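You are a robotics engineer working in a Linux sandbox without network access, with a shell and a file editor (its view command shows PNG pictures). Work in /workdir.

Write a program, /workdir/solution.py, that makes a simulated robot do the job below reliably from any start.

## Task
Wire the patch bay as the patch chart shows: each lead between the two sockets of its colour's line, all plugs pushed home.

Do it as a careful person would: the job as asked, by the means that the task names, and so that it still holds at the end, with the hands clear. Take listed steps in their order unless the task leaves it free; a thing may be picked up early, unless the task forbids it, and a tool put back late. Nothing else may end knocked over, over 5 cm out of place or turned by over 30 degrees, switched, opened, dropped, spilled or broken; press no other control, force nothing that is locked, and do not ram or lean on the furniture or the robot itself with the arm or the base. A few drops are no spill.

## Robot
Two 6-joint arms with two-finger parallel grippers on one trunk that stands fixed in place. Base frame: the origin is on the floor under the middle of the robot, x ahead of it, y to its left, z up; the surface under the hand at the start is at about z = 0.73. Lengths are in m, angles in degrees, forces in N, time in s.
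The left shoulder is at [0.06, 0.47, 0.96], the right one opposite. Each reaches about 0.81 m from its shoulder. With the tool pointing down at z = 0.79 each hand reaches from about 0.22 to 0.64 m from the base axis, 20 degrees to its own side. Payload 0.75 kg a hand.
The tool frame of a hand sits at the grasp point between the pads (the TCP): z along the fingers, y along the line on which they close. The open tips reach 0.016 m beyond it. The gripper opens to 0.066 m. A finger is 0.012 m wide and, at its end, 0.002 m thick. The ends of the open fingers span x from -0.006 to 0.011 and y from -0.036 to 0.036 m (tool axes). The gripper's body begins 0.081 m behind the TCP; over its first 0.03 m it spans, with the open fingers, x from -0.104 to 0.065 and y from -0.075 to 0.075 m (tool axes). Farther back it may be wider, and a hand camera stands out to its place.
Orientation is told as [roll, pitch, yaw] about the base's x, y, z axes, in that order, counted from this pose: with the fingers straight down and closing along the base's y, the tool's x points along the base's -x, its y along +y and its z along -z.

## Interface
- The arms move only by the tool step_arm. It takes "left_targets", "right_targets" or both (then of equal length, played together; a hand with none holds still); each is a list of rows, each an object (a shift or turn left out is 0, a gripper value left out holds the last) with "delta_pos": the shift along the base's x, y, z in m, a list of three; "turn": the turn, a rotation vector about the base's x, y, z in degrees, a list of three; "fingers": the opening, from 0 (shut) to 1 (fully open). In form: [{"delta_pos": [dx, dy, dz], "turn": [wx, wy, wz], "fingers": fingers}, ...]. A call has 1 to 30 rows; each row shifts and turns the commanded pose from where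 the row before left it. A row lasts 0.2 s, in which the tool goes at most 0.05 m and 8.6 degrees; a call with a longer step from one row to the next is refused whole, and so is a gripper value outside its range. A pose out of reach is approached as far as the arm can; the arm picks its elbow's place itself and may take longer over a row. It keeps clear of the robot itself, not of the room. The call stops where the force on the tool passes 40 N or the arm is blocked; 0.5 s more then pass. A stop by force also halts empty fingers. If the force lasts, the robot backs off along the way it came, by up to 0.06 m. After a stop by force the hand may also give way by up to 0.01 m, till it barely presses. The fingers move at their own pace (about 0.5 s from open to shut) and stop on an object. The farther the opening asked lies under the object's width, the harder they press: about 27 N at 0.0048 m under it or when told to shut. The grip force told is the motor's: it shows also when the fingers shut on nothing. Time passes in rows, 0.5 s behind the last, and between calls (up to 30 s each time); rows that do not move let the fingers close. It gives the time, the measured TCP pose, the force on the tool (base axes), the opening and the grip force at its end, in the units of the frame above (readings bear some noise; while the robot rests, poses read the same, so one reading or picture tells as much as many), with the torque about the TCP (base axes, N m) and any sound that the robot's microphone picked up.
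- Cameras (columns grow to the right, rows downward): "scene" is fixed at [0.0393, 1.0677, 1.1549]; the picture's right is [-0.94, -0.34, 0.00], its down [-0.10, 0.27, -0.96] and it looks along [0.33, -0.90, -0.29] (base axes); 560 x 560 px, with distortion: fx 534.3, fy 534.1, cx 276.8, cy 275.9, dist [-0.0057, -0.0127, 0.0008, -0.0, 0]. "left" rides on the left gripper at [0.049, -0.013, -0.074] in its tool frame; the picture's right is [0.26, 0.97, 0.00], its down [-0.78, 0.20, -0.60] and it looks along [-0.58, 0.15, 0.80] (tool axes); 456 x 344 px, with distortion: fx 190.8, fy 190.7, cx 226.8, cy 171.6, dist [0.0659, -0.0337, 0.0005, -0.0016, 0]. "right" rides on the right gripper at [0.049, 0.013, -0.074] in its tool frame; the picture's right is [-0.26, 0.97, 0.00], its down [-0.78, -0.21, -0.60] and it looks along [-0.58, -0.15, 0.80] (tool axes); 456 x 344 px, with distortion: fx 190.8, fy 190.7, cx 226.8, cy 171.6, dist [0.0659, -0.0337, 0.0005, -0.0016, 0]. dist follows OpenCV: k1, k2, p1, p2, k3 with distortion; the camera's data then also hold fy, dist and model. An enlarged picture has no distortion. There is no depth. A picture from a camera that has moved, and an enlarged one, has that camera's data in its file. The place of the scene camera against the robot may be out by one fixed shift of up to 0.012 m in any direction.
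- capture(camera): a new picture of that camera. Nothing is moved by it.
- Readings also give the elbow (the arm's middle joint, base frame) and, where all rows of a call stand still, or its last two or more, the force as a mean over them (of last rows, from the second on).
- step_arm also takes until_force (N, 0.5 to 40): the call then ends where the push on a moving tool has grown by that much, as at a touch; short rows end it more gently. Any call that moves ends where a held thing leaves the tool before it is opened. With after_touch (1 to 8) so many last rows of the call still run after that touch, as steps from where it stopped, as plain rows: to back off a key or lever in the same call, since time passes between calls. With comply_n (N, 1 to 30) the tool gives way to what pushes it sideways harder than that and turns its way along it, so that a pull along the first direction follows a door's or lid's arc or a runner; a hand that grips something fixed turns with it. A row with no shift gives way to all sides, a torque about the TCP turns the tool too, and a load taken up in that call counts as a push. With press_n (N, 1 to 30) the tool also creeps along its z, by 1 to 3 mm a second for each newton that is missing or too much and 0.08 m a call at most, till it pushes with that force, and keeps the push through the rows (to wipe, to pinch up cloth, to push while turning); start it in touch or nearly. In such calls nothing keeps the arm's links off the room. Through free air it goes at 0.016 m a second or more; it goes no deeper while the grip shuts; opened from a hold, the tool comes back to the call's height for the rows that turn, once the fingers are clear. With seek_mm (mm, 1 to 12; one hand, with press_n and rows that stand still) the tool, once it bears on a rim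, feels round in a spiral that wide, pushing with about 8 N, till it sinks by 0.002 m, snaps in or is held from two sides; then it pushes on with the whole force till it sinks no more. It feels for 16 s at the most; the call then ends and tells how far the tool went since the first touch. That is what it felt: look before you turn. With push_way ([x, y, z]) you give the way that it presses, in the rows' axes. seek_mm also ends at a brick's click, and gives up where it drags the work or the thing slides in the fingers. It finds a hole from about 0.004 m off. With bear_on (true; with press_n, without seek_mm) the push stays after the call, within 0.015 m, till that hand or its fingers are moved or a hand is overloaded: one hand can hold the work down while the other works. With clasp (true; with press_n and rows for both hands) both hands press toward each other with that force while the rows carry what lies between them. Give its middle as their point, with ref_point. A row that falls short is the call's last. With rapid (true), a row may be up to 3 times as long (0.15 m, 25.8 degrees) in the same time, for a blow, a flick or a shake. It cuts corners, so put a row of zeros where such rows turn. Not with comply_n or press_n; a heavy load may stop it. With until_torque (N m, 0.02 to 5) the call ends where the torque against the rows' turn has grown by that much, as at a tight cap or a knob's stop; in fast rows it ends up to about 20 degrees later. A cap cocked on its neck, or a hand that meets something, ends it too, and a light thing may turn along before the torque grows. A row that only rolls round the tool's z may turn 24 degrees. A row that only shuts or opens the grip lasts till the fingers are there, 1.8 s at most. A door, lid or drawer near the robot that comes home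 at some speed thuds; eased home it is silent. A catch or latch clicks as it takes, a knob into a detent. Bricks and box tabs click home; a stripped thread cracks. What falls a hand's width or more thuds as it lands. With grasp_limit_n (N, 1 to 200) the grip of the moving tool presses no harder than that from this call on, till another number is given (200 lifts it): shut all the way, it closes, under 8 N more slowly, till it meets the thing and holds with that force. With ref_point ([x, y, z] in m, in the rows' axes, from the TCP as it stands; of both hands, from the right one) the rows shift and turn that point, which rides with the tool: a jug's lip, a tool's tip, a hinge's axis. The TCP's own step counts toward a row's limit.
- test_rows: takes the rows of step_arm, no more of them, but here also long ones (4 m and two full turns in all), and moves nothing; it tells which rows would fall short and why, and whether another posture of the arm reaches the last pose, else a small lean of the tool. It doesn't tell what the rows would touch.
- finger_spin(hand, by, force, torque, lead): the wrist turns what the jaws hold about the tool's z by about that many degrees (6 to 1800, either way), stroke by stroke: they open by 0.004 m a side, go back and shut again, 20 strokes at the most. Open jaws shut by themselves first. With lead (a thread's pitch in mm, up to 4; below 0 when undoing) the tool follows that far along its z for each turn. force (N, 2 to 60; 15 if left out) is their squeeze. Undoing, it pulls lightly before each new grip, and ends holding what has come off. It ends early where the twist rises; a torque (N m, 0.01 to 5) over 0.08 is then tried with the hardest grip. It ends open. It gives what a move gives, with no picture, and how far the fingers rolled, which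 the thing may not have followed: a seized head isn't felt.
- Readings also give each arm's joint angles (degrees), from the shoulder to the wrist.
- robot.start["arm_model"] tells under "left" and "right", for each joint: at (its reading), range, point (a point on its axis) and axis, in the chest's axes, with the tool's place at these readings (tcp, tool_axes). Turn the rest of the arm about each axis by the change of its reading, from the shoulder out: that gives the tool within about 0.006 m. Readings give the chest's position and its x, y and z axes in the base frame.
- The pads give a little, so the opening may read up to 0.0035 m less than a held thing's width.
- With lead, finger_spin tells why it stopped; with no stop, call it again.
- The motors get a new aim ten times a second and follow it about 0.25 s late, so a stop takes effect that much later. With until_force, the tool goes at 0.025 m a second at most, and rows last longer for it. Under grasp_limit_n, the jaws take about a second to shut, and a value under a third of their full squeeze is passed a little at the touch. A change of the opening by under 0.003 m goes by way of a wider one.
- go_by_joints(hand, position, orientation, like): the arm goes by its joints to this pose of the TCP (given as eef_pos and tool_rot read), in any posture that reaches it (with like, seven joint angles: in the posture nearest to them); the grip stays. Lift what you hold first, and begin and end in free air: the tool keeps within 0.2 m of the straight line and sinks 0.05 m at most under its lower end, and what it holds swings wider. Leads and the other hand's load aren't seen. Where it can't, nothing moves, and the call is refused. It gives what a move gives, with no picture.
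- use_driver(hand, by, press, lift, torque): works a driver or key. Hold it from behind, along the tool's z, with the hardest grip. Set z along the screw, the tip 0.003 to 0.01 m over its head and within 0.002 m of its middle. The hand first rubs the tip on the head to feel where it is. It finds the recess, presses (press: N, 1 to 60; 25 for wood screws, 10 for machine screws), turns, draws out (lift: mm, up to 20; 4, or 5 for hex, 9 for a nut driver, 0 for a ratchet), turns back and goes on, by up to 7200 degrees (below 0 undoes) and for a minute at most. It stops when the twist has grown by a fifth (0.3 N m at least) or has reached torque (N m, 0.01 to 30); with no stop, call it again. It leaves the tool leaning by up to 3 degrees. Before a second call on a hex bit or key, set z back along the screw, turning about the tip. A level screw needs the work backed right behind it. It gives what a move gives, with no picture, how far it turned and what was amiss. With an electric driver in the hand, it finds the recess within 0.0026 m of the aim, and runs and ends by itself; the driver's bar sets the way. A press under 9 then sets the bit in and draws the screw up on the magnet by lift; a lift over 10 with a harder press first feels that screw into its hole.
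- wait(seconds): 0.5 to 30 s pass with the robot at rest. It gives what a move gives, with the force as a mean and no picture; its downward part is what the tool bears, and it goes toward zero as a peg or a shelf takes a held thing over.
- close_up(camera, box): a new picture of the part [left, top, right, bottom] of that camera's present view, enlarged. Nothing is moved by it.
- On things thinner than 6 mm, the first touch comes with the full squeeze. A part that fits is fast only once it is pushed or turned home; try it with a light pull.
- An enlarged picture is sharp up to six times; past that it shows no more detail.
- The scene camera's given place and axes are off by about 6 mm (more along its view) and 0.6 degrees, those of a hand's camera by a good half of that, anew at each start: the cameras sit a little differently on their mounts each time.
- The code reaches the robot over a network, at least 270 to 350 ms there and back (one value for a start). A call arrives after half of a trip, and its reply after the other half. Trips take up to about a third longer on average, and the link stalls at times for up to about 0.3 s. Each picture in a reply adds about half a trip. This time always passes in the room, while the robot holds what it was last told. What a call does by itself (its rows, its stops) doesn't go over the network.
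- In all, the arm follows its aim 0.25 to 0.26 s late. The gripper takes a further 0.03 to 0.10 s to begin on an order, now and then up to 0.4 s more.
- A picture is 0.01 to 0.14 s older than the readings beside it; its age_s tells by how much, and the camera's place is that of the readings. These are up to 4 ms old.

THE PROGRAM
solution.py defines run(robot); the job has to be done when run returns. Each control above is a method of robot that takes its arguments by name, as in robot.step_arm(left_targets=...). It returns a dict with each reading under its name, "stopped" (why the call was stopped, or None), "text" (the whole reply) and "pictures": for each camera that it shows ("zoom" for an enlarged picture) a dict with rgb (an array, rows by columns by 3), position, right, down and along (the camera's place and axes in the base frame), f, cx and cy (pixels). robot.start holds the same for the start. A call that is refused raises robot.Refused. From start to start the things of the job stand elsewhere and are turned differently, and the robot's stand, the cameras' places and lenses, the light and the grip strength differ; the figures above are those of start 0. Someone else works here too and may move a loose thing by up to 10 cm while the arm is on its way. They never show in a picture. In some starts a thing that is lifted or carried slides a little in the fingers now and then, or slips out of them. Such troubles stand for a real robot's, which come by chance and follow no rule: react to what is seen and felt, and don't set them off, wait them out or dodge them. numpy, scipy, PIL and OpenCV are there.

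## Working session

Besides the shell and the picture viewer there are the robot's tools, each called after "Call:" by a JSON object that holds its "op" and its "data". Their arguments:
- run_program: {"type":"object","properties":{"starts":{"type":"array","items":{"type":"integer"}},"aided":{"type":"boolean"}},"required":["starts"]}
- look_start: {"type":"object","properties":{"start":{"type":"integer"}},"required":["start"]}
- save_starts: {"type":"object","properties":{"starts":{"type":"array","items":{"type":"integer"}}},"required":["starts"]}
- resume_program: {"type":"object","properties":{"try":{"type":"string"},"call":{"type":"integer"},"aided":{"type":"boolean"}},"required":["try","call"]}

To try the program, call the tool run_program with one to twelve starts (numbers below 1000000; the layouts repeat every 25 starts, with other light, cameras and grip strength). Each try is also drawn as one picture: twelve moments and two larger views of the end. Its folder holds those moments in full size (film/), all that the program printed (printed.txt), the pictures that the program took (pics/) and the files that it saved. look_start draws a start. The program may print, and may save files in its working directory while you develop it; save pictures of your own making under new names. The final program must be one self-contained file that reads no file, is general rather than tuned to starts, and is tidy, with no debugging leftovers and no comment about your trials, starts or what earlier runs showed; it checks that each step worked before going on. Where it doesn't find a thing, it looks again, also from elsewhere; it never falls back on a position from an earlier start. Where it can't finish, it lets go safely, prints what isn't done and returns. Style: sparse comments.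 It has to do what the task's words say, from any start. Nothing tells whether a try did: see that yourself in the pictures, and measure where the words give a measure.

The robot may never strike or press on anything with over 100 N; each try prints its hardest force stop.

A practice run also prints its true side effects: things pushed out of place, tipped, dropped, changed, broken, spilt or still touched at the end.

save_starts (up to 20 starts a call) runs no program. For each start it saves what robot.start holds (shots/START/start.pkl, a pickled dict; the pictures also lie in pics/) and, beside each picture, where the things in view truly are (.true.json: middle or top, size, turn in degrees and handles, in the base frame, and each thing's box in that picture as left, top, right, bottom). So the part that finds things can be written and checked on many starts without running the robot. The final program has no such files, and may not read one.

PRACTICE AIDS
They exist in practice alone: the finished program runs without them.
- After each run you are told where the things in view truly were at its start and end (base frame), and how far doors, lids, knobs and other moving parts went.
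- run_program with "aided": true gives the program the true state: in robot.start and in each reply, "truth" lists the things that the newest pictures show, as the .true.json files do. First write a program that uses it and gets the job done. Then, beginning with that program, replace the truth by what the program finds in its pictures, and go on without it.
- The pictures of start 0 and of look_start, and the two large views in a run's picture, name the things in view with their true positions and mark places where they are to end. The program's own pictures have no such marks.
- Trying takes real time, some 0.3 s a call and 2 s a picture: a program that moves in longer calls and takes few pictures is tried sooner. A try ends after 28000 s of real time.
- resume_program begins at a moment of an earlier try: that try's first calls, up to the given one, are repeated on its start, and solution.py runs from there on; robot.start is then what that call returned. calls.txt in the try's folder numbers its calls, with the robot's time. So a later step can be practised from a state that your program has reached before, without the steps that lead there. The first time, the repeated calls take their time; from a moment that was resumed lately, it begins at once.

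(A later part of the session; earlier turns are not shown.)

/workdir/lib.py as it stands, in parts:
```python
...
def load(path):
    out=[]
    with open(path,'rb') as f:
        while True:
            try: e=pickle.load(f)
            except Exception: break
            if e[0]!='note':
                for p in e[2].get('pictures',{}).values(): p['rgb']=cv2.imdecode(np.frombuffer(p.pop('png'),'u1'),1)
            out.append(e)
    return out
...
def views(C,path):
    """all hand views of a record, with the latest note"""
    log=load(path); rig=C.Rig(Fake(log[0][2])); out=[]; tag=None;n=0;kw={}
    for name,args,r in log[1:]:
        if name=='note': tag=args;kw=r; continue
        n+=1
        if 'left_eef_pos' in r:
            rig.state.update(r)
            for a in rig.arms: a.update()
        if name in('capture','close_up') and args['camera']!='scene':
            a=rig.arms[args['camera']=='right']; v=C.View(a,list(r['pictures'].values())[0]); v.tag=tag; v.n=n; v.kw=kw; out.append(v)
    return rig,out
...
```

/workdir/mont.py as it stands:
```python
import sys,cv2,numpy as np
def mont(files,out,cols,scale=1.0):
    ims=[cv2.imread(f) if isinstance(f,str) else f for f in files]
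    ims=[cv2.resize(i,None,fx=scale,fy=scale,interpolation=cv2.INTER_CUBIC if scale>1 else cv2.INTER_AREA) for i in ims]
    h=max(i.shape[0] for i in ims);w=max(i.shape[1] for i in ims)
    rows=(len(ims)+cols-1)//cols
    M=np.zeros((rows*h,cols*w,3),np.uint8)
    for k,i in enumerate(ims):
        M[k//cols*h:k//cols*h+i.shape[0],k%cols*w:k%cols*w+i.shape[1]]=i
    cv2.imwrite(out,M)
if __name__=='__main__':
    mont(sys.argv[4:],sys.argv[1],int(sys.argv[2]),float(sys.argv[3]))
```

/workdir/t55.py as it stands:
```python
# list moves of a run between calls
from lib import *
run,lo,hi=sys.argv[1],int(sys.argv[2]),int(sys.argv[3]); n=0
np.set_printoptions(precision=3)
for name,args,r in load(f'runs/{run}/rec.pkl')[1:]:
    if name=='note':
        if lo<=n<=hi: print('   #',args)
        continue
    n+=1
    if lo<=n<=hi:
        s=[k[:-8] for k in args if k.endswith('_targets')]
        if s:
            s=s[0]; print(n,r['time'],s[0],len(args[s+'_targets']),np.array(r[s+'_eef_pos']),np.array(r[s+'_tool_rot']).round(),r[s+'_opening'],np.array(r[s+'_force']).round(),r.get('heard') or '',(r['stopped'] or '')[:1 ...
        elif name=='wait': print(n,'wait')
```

View /workdir/runs/014_start16/film.png

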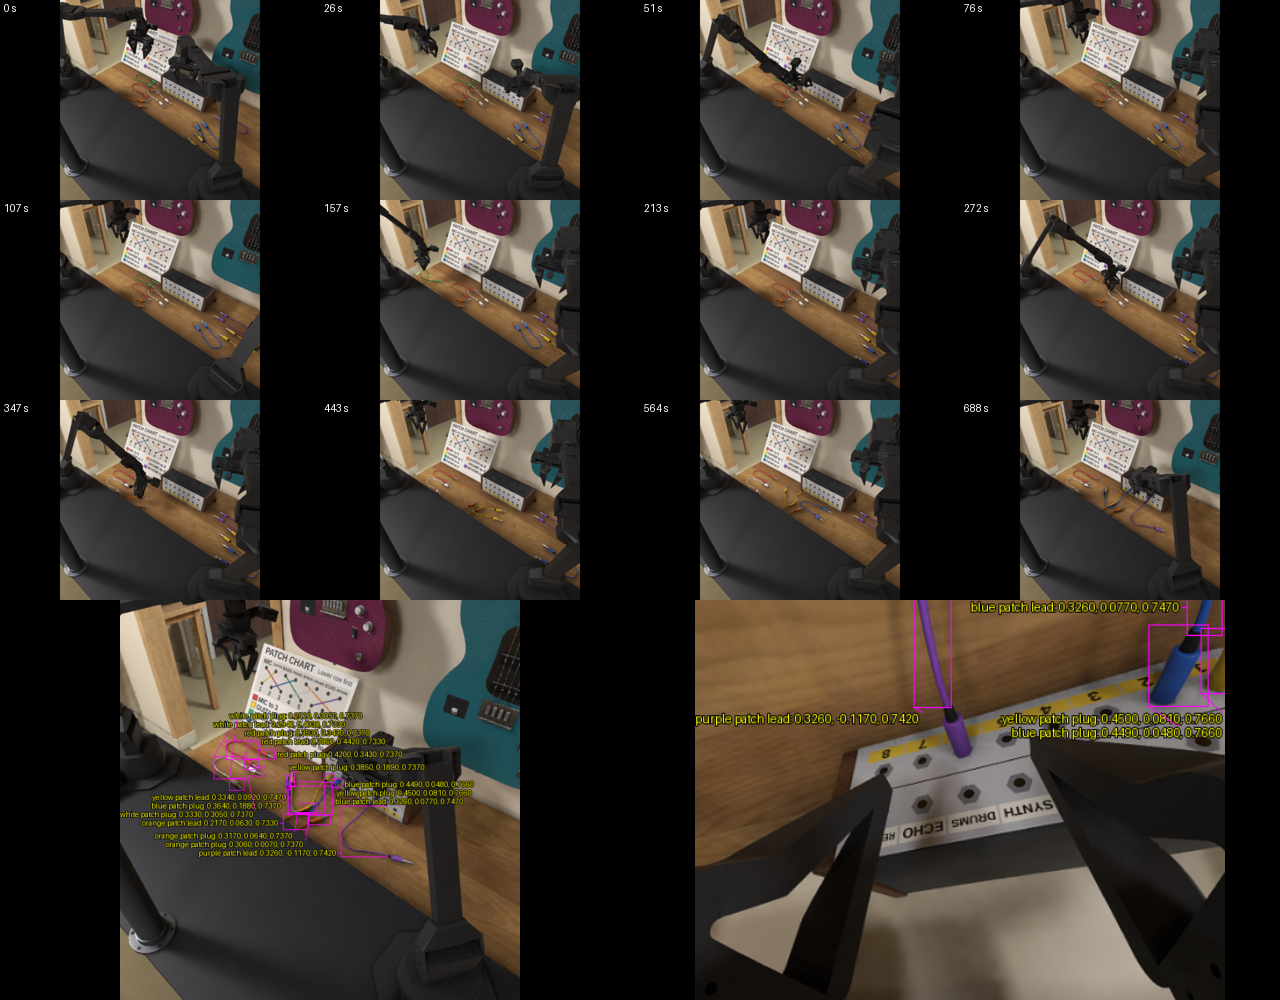

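```bash
cd /workdir && python3 t55.py 014_start9 319 362; python3 t55.py 014_start9 426 443; python3 t42.py 014_start9:10-22
```

```text
   # shift
320 741.5 l 19 [0.394 0.443 0.789] [  -1.   -3. -157.] 0.0179 [-6. -0.  3.]  
   # cord
322 744.1 l 5 [0.404 0.441 0.746] [   0.   -1. -162.] 0.018 [-6.  0.  7.]  
323 745.3 l 1 [0.403 0.445 0.746] [   0.   -2. -162.] 0.0034 [-6.  3.  9.]  
324 746.6 l 2 [0.401 0.442 0.763] [   0.   -2. -162.] 0.0033 [ 7.  1. -6.]  
325 753.7 l 30 [0.404 0.141 1.012] [ -0.   4. -39.] 0.0031 [-9. 10. -6.] thud 
326 755.2 l 3 [0.442 0.133 1.011] [ -0.   4. -31.] 0.0031 [-14.  11.  -6.]  
327 wait
328 761.2 l 13 [ 0.356 -0.002  0.777] [ -0.   2. -30.] 0.0034 [-7. 13.  3.]  
329 762.9 l 3 [ 0.356 -0.013  0.754] [ -0.   1. -30.] 0.0034 [-9. 14.  3.]  
330 765.0 l 1 [ 0.356 -0.013  0.754] [ -0.   2. -30.] 0.0224 [-5.  7.  1.]  
331 766.2 l 2 [ 0.356 -0.015  0.78 ] [ -0.   2. -30.] 0.0224 [  9. -13.  -5.]  
332 769.2 l 10 [0.325 0.246 1.114] [ -1.   0. -15.] 0.0224 [-0. -0. -4.]  
333 770.9 l 1 [0.324 0.246 1.114] [ -1.   0. -15.] 0.066 [-2.  2. -1.]  
   # over
   # over
   # over
   # over
   # shift
338 781.8 l 4 [0.317 0.42  1.105] [ -2.   1. -15.] 0.066 [ 7. -2.  4.]  
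339 785.4 r 13 [ 0.335 -0.041  0.785] [ -2.   0. -62.] 0.018 [ -7. -11.   2.]  
   # cord
341 787.9 r 5 [ 0.348 -0.031  0.746] [ -1.   2. -49.] 0.0186 [-10. -13.   7.]  
342 788.9 r 1 [ 0.348 -0.03   0.746] [ -1.   2. -49.] 0.0 [ -9. -13.   6.]  
343 790.3 r 2 [ 0.346 -0.031  0.759] [ -1.   2. -48.] 0.0 [ 6.  8. -6.]  
344 791.6 r 1 [ 0.345 -0.031  0.759] [ -1.   2. -48.] 0.0219 [ 6.  6. -5.]  
345 793.0 r 2 [ 0.345 -0.03   0.789] [ -1.   2. -48.] 0.0219 [ 0.  0. -5.]  
346 796.0 r 10 [ 0.323 -0.337  1.113] [ 4.  2. 12.] 0.0219 [-0.  1. -6.]  
347 797.5 r 1 [ 0.323 -0.337  1.114] [ 4.  2. 12.] 0.0662 [ 2.  3. -1.]  
348 799.2 l 4 [0.318 0.255 1.094] [ -0.   2. -16.] 0.066 [-6.  6. -6.]  
   # over
   # over
   # over
   # over
   # shift
353 809.8 l 4 [0.32  0.418 1.104] [ -2.   1. -15.] 0.066 [ 7. -1.  5.]  
354 813.3 r 13 [ 0.36  -0.027  0.785] [ -1.   2. -16.] 0.0186 [ -8. -12.   3.]  
   # cord
356 817.2 r 11 [ 0.324 -0.339  1.104] [ 4.  1. 11.] 0.0186 [-0.  0. -5.]  
357 818.8 r 1 [ 0.324 -0.34   1.105] [ 4.  1. 12.] 0.0658 [-2.  1. -6.]  
358 820.5 l 4 [0.316 0.256 1.095] [ -0.   2. -16.] 0.066 [-6.  6. -6.]  
   # over
   # over
   # over
   # over
   # step
   # shift
427 944.4 l 4 [0.316 0.419 1.105] [ -2.   1. -15.] 0.066 [ 6. -1.  5.]  
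428 948.2 r 14 [ 0.363 -0.003  0.782] [ 0.  2. -2.] 0.0179 [ -9. -15.   2.]  
   # cord
430 950.7 r 5 [ 0.368 -0.01   0.746] [  0.   2. -19.] 0.0179 [ -8. -11.   7.]  
431 951.9 r 1 [ 0.369 -0.009  0.746] [  0.   2. -19.] 0.0027 [-6. -9.  5.]  
432 953.1 r 2 [ 0.367 -0.01   0.757] [  0.   2. -19.] 0.0027 [ 9. 15. -6.]  
433 955.6 r 19 [ 0.361 -0.115  0.815] [ -1.   4. -12.] 0.0027 [-7. -7. -2.]  stopped in row 8 (right hand): the force on the tool passed its limit at 40 N (the readings are from after the stop); the commanded pose is now the me
434 957.0 r 2 [ 0.363 -0.118  0.793] [ -1.   4. -12.] 0.002 [-0.  1.  4.]  
435 958.2 r 1 [ 0.363 -0.118  0.792] [ -1.   4. -12.] 0.0222 [-1. -0.  4.]  
436 960.0 r 2 [ 0.364 -0.118  0.816] [ -2.   4. -13.] 0.0214 [ 1. -0. -6.]  
437 962.8 r 9 [ 0.326 -0.341  1.108] [ 4.  0. 11.] 0.0214 [-1.  1. -4.]  
438 964.4 r 1 [ 0.325 -0.341  1.11 ] [ 4.  0. 11.] 0.0657 [ 1.  0. -4.]  
439 966.1 l 4 [0.317 0.253 1.094] [ -0.   2. -16.] 0.066 [-6.  4. -6.]  
   # over
   # over
   # over
   # over
   # step
```

View /workdir/v/a.png

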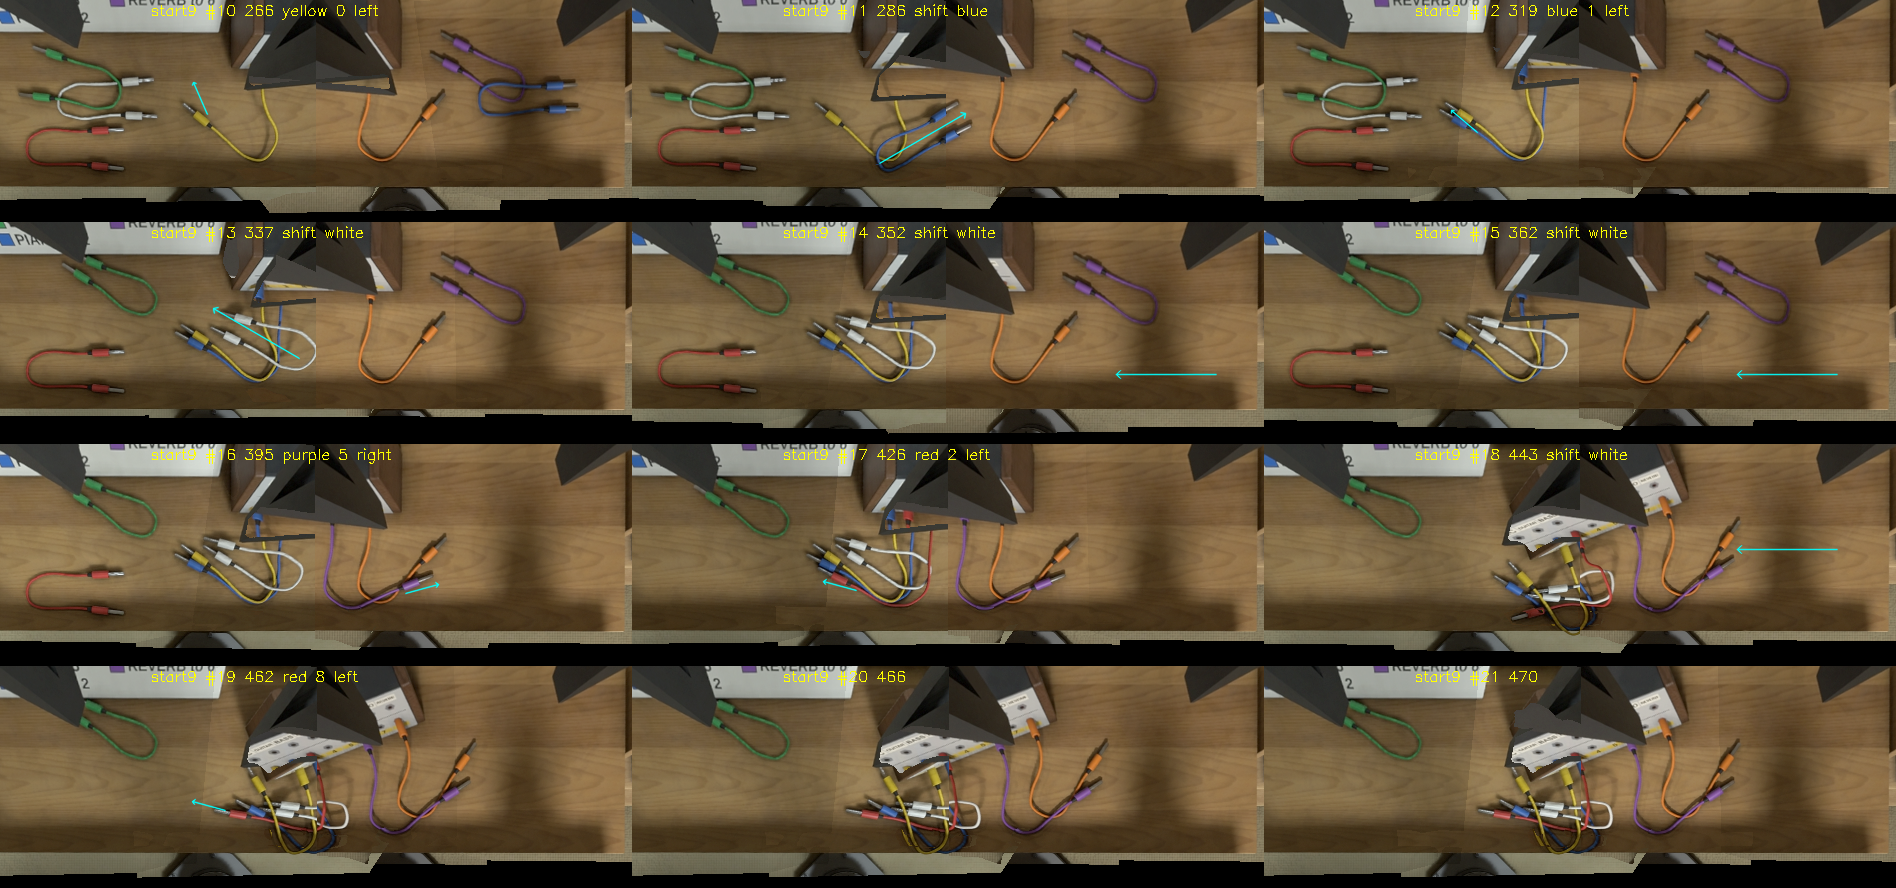

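```bash
cd /workdir && python3 t55.py 014_start10 742 766 | grep -v '#'; python3 t55.py 014_start10 998 1012| grep -v '#'; python3 t42.py 014_start10:16-31
```

```text
743 1462.2 l 8 [0.334 0.17  0.906] [ -3. -26. -12.] 0.0661 [ 1. -1.  3.]  
745 1464.5 l 4 [0.324 0.098 0.927] [ -0.  -4. -11.] 0.0661 [-5.  8. -1.]  
747 1467.7 l 8 [0.297 0.22  0.923] [ -1. -21. -66.] 0.0661 [ 6. -5.  0.]  
749 1471.1 l 9 [0.275 0.088 0.921] [  1.   7. -12.] 0.0661 [-6.  9. -1.]  
751 1475.2 l 5 [0.35  0.072 0.79 ] [ -2. -17.  -1.] 0.0184 [ 2. -1.  3.]  
753 1477.8 l 6 [0.353 0.079 0.749] [ -4. -17.   9.] 0.0189 [-4.  8. 10.]  
754 1479.0 l 1 [0.353 0.079 0.749] [ -3. -17.   9.] 0.0012 [-7. 12. 11.]  
755 1480.2 l 2 [0.352 0.08  0.757] [ -3. -16.  10.] 0.0012 [-1.  1. -6.]  
756 1482.4 l 15 [0.365 0.096 0.805] [ -0. -16.  14.] 0.0012 [-2.  4. -9.]  stopped in row 6 (left hand): the force on the tool passed its limit at 40 N (the readings are from after the stop); the commanded pose is now the mea
757 1483.4 l 1 [0.363 0.097 0.793] [ -0. -16.  13.] 0.0011 [ 0. -1.  2.]  
758 1484.6 l 1 [0.363 0.097 0.792] [ -0. -16.  13.] 0.0222 [-1.  2.  2.]  
759 1486.0 l 3 [0.362 0.096 0.817] [  0. -16.  14.] 0.022 [ 0.  1. -6.]  
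760 1488.6 l 8 [0.296 0.301 1.109] [ -1.  -3. -10.] 0.022 [-1.  1. -4.]  
761 1489.8 l 1 [0.294 0.301 1.111] [ -1.  -3. -10.] 0.0659 [-0. -2. -4.]  
766 1494.7 l 7 [0.334 0.165 0.911] [ -2. -26. -12.] 0.0659 [2. 0. 4.]  
999 1875.8 l 9 [0.341 0.233 0.904] [ -1. -18.  10.] 0.0266 [-6.  4.  8.]  stopped in row 9 (left hand): the force on the tool passed its limit at 51 N (the readings are from after the stop); the commanded pose is now the mea
1000 1877.7 l 5 [0.341 0.242 0.904] [  2. -18.  10.] 0.0539 [-5.  2. 11.]  stopped in row 3 (left hand): the force on the tool passed its limit at 62 N (the readings are from after the stop); the commanded pose is now the mea
1001 1879.7 l 6 [0.342 0.243 0.905] [  4. -18.   9.] 0.0577 [-5.  3. 10.]  stopped in row 3 (left hand): the force on the tool passed its limit at 66 N (the readings are from after the stop); the commanded pose is now the mea
1002 1882.0 l 6 [0.343 0.242 0.906] [  5. -18.   8.] 0.0571 [-5.  4.  9.]  stopped in row 3 (left hand): the force on the tool passed its limit at 48 N (the readings are from after the stop); the commanded pose is now the mea
1003 1884.4 l 7 [0.343 0.241 0.907] [  8. -18.   8.] 0.0567 [-4.  2.  8.]  stopped in row 3 (left hand): the force on the tool passed its limit at 48 N (the readings are from after the stop); the commanded pose is now the mea
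1004 1886.7 l 7 [0.292 0.414 1.103] [ -0.  -3. -10.] 0.0591 [-1. -1. -4.]  
1005 1887.7 l 1 [0.291 0.414 1.104] [ -0.  -3. -10.] 0.066 [-2.  0. -5.]  
1006 1891.0 r 12 [ 0.384 -0.004  0.829] [ -2. -23.   3.] 0.0658 [ -6. -12.   0.]  
1009 1893.3 r 1 [ 0.393 -0.031  0.838] [ -1. -24.   2.] 0.0658 [ 8. 12. -3.]  
1012 1895.7 r 2 [ 0.382 -0.096  0.843] [ -1. -24.   2.] 0.0658 [ 6.  9. -4.]  
```

View /workdir/v/a.png

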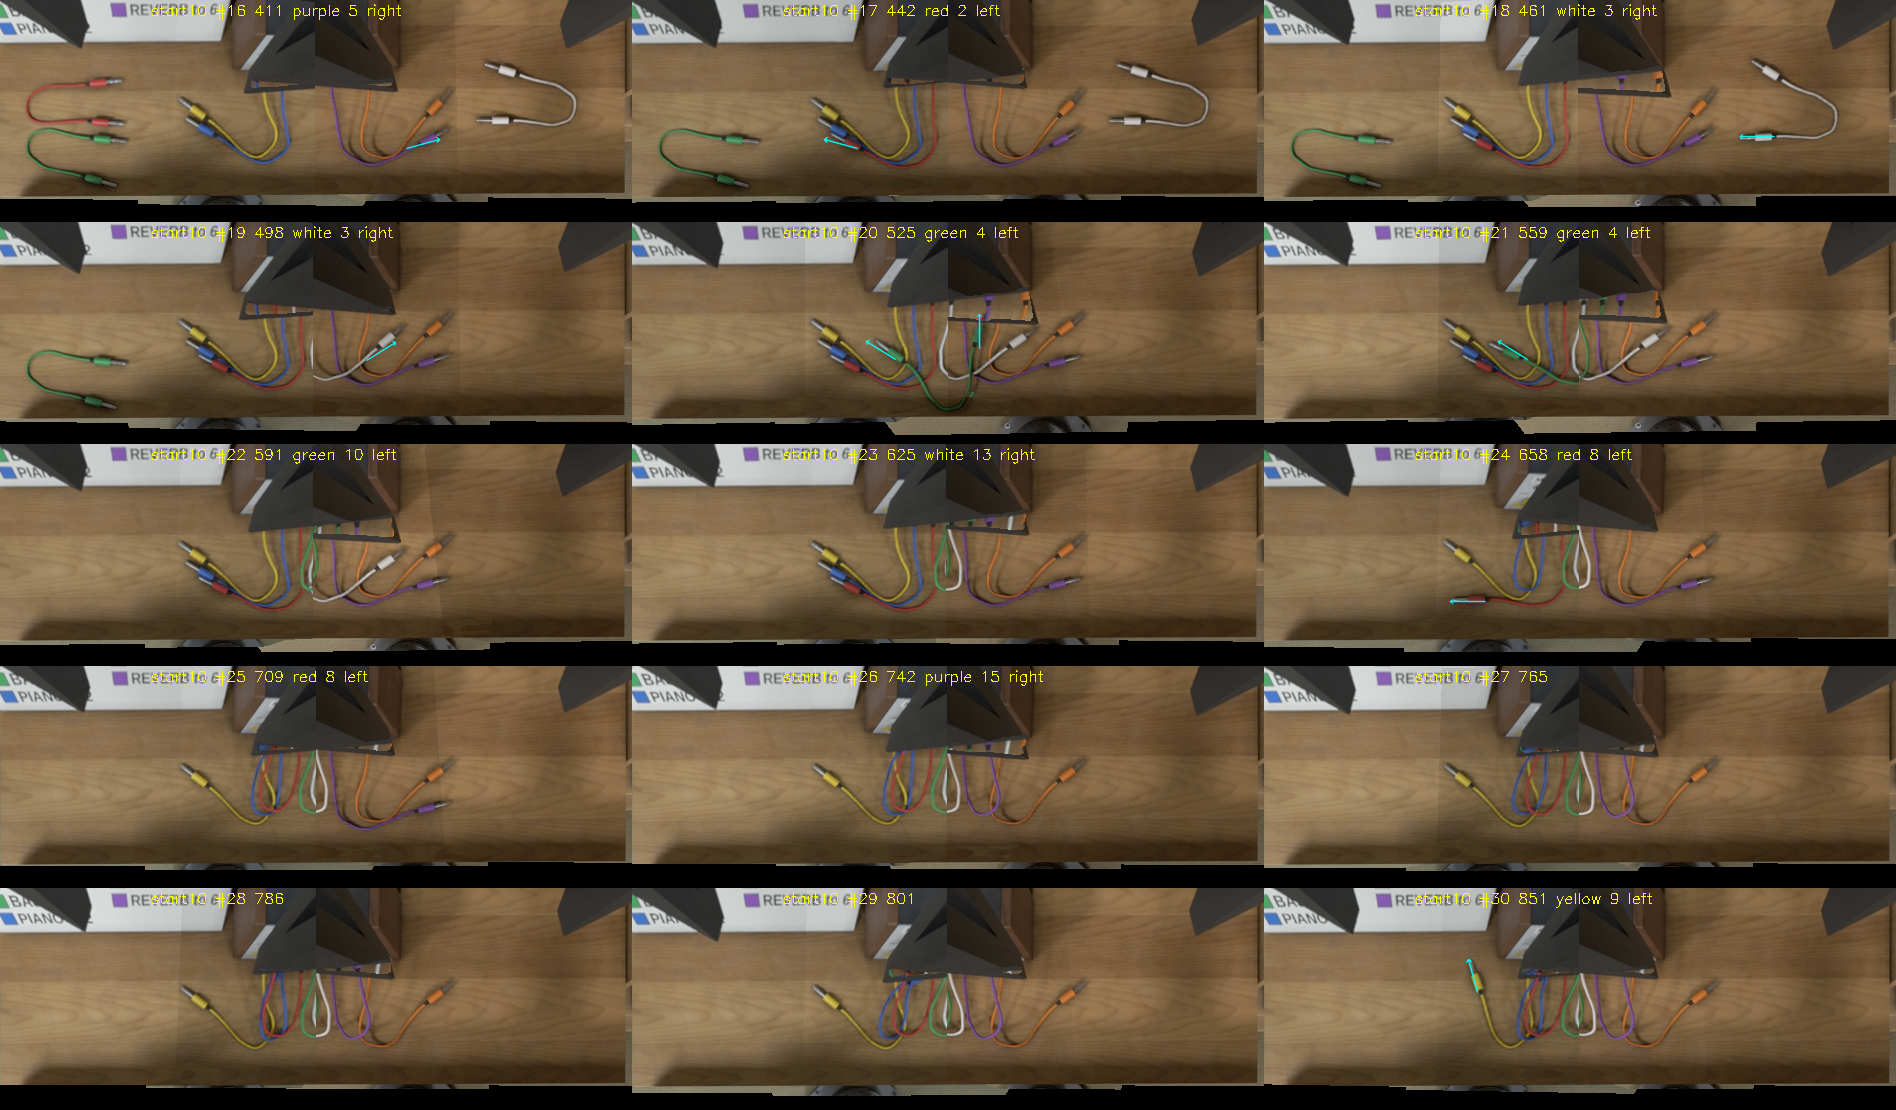

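```bash
cd /workdir && cat > t56.py <<'E'
# pictures of a run between calls:  run lo hi [cols]
from lib import *
from mont import mont
run,lo,hi=sys.argv[1],int(sys.argv[2]),int(sys.argv[3]); n=0; ims=[]; tag=''
skip=sys.argv[5].split(',') if len(sys.argv)>5 else ['over']
for name,args,r in load(f'runs/{run}/rec.pkl')[1:]:
    if name=='note': tag=args; continue
    n+=1
    if lo<=n<=hi and name in('capture','close_up') and tag not in skip:
        im=(255*(list(r['pictures'].values())[0]['rgb'][:,:,::-1]/255.)**0.75).astype('u1').copy()
        cv2.putText(im,f'{n} {tag}',(5,18),0,0.6,(0,255,255),2); ims.append(im)
mont(ims,'v/a.png',int(sys.argv[4]) if len(sys.argv)>4 else 4,0.85)
E
python3 t56.py 014_start10 625 752 5; awk -F'[][ ]' '$2>=625 && $2<=709' runs/014_start10/log.txt | cut -c1-170
```

```text
[625 t=1233.9] plugs red [(array([-0.143,  0.184]), 64, 0.95)]
[625 t=1233.9] ===== red 8 left 6 22 0
[627 t=1240.4] hover [1.5  3.25 0.  ] -3.0 0.95
[629 t=1242.3] hover [-0.5  -0.25  0.  ] 0.8 0.89
[629 t=1242.3] triangulated [ 0.921  1.023 -1.5  ] -7.5 0.92
[629 t=1242.3] finger room 0.27 -0.007 0.028 covered
[630 t=1245.3] down [ 0.483 -0.445 -0.554] 0.3329101978783999
[631 t=1251.1] shut 0.31927952134958026 0.0144
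[633 t=1253.1] lifted 0.87 [-2.849  1.322 13.146] 23.6 0.0145 True
[633 t=1253.1] way (0, 0)
[636 t=1259.3] held 0.8 [-2.933  1.281 12.7  ] 28.2 0.0139
[636 t=1259.3] hole [0.575 0.2  ] 0.9
[637 t=1262.6] near [-21.553  -9.464  -5.919]
[638 t=1264.5] near [ -9.177 -15.903   3.567]
[639 t=1269.4] poke [16.557 -4.893  5.917]
[640 t=1270.8] confirm [16.912 -5.593  4.012]
[641 t=1272.4] push 0 [20.343 -5.75  -3.748]
[642 t=1274.0] push 0 [21.69  -5.338 -5.949]
[643 t=1275.8] push 4 [22.849 -3.804 -6.089]
[644 t=1277.1]    step_arm stopped in row 3 (left hand): the arm was blocked; the commanded pose is now the measured one []
[644 t=1277.1] push 8 [23.237 -5.64  -6.4  ]
[645 t=1278.8] unloaded [22.396 -0.171 -5.717]
[646 t=1278.8] held 0.52 [6.186 0.728 7.136] 0.1 0.0125
[646 t=1278.8] drive Traceback (most recent call last):
[648 t=1284.6] TROUBLE <run_path>.Trouble: the plug has slid in the fingers
[648 t=1284.6] set down 5 [-0.17   0.2   -0.049] 90
[658 t=1329.6] plugs red [(array([-0.165,  0.198]), 93, 0.92)]
[658 t=1329.6] ===== red 8 left 2 22 0
[660 t=1336.1] hover [-0.25  3.25  0.  ] -3.0 0.95
[662 t=1337.9] hover [-0.25  0.    0.  ] 0.8 0.86
[662 t=1337.9] triangulated [ 0.138 -1.12   1.5  ] -2.5 0.9
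[662 t=1337.9] finger room 0.34 -0.003 0.028 covered
[663 t=1340.7] down [ 1.72  -1.445 -1.169] 0.4391732713716623
[664 t=1341.9] shut 0.45002941904892513 0.0123
[666 t=1344.0] lifted 0.9 [-0.356  0.695 13.117] 22.4 0.0122 True
[666 t=1344.0] way (0, 0)
[669 t=1351.0] held 0.86 [-0.204  0.612 12.437] 22.6 0.0123
[669 t=1351.0] hole [1.8   3.475] 0.71
[670 t=1352.9] near [-4.201  1.243 -1.986]
[671 t=1354.0] near [-1.719  0.445 -0.166]
[672 t=1358.8] poke [ 5.681 -0.59  -2.565]
[673 t=1360.3] confirm [ 9.612  1.734 -2.412]
[674 t=1361.9] push 0 [15.901  0.334 -3.403]
[675 t=1363.5] push 0 [18.442  0.512 -2.92 ]
[676 t=1365.1] push 0 [18.982  0.535 -2.931]
[677 t=1366.8] push 4 [22.106  1.012 -2.405]
[678 t=1368.4] push 4 [25.277  1.087 -2.443]
[679 t=1370.0] push 4 [25.782  1.099 -2.251]
[680 t=1371.6] push 8 [26.988  1.373 -1.786]
[681 t=1373.3] push 12 [27.599  1.817 -1.411]
[682 t=1374.9] push 16 [31.107  2.558 -0.969]
[683 t=1376.5] push 16 [31.602  2.488 -0.877]
[684 t=1378.2] push 20 [33.981  3.191 -0.402]
[685 t=1379.8] unloaded [33.839  0.961 -1.407]
[686 t=1379.8] held 0.69 [ 0.494  0.589 12.359] 25.1 0.0123
[690 t=1385.0] follow [12 11  9] [4.05  1.879 0.   ] -1.9981519332944329
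[691 t=1385.0] seated red [-19.    0.5] 0.99 0.81
[695 t=1390.7] held 0.63 [ 0.605  0.608 12.33 ] 20.0 0.0126
[696 t=1393.8] push 0 [26.529  0.354 -0.744]
[697 t=1395.4] push 4 [26.872  0.615 -1.203]
[698 t=1397.0]    step_arm None ['heard: snap']
[698 t=1397.0] push 8 [30.979  1.235 -0.835]
[699 t=1398.6] unloaded [30.425  0.338 -0.911]
[703 t=1402.7] follow [12 11  9] [-0.152  0.372  0.   ] -0.08691126448519267
[704 t=1402.7] seated red [-14.   0.] 0.96 0.88
[709 t=1406.4] plugs purple [(array([-0.14, -0.21]), -76, 0.92)]
[709 t=1406.4] ===== purple 15 right -3 22 0
```

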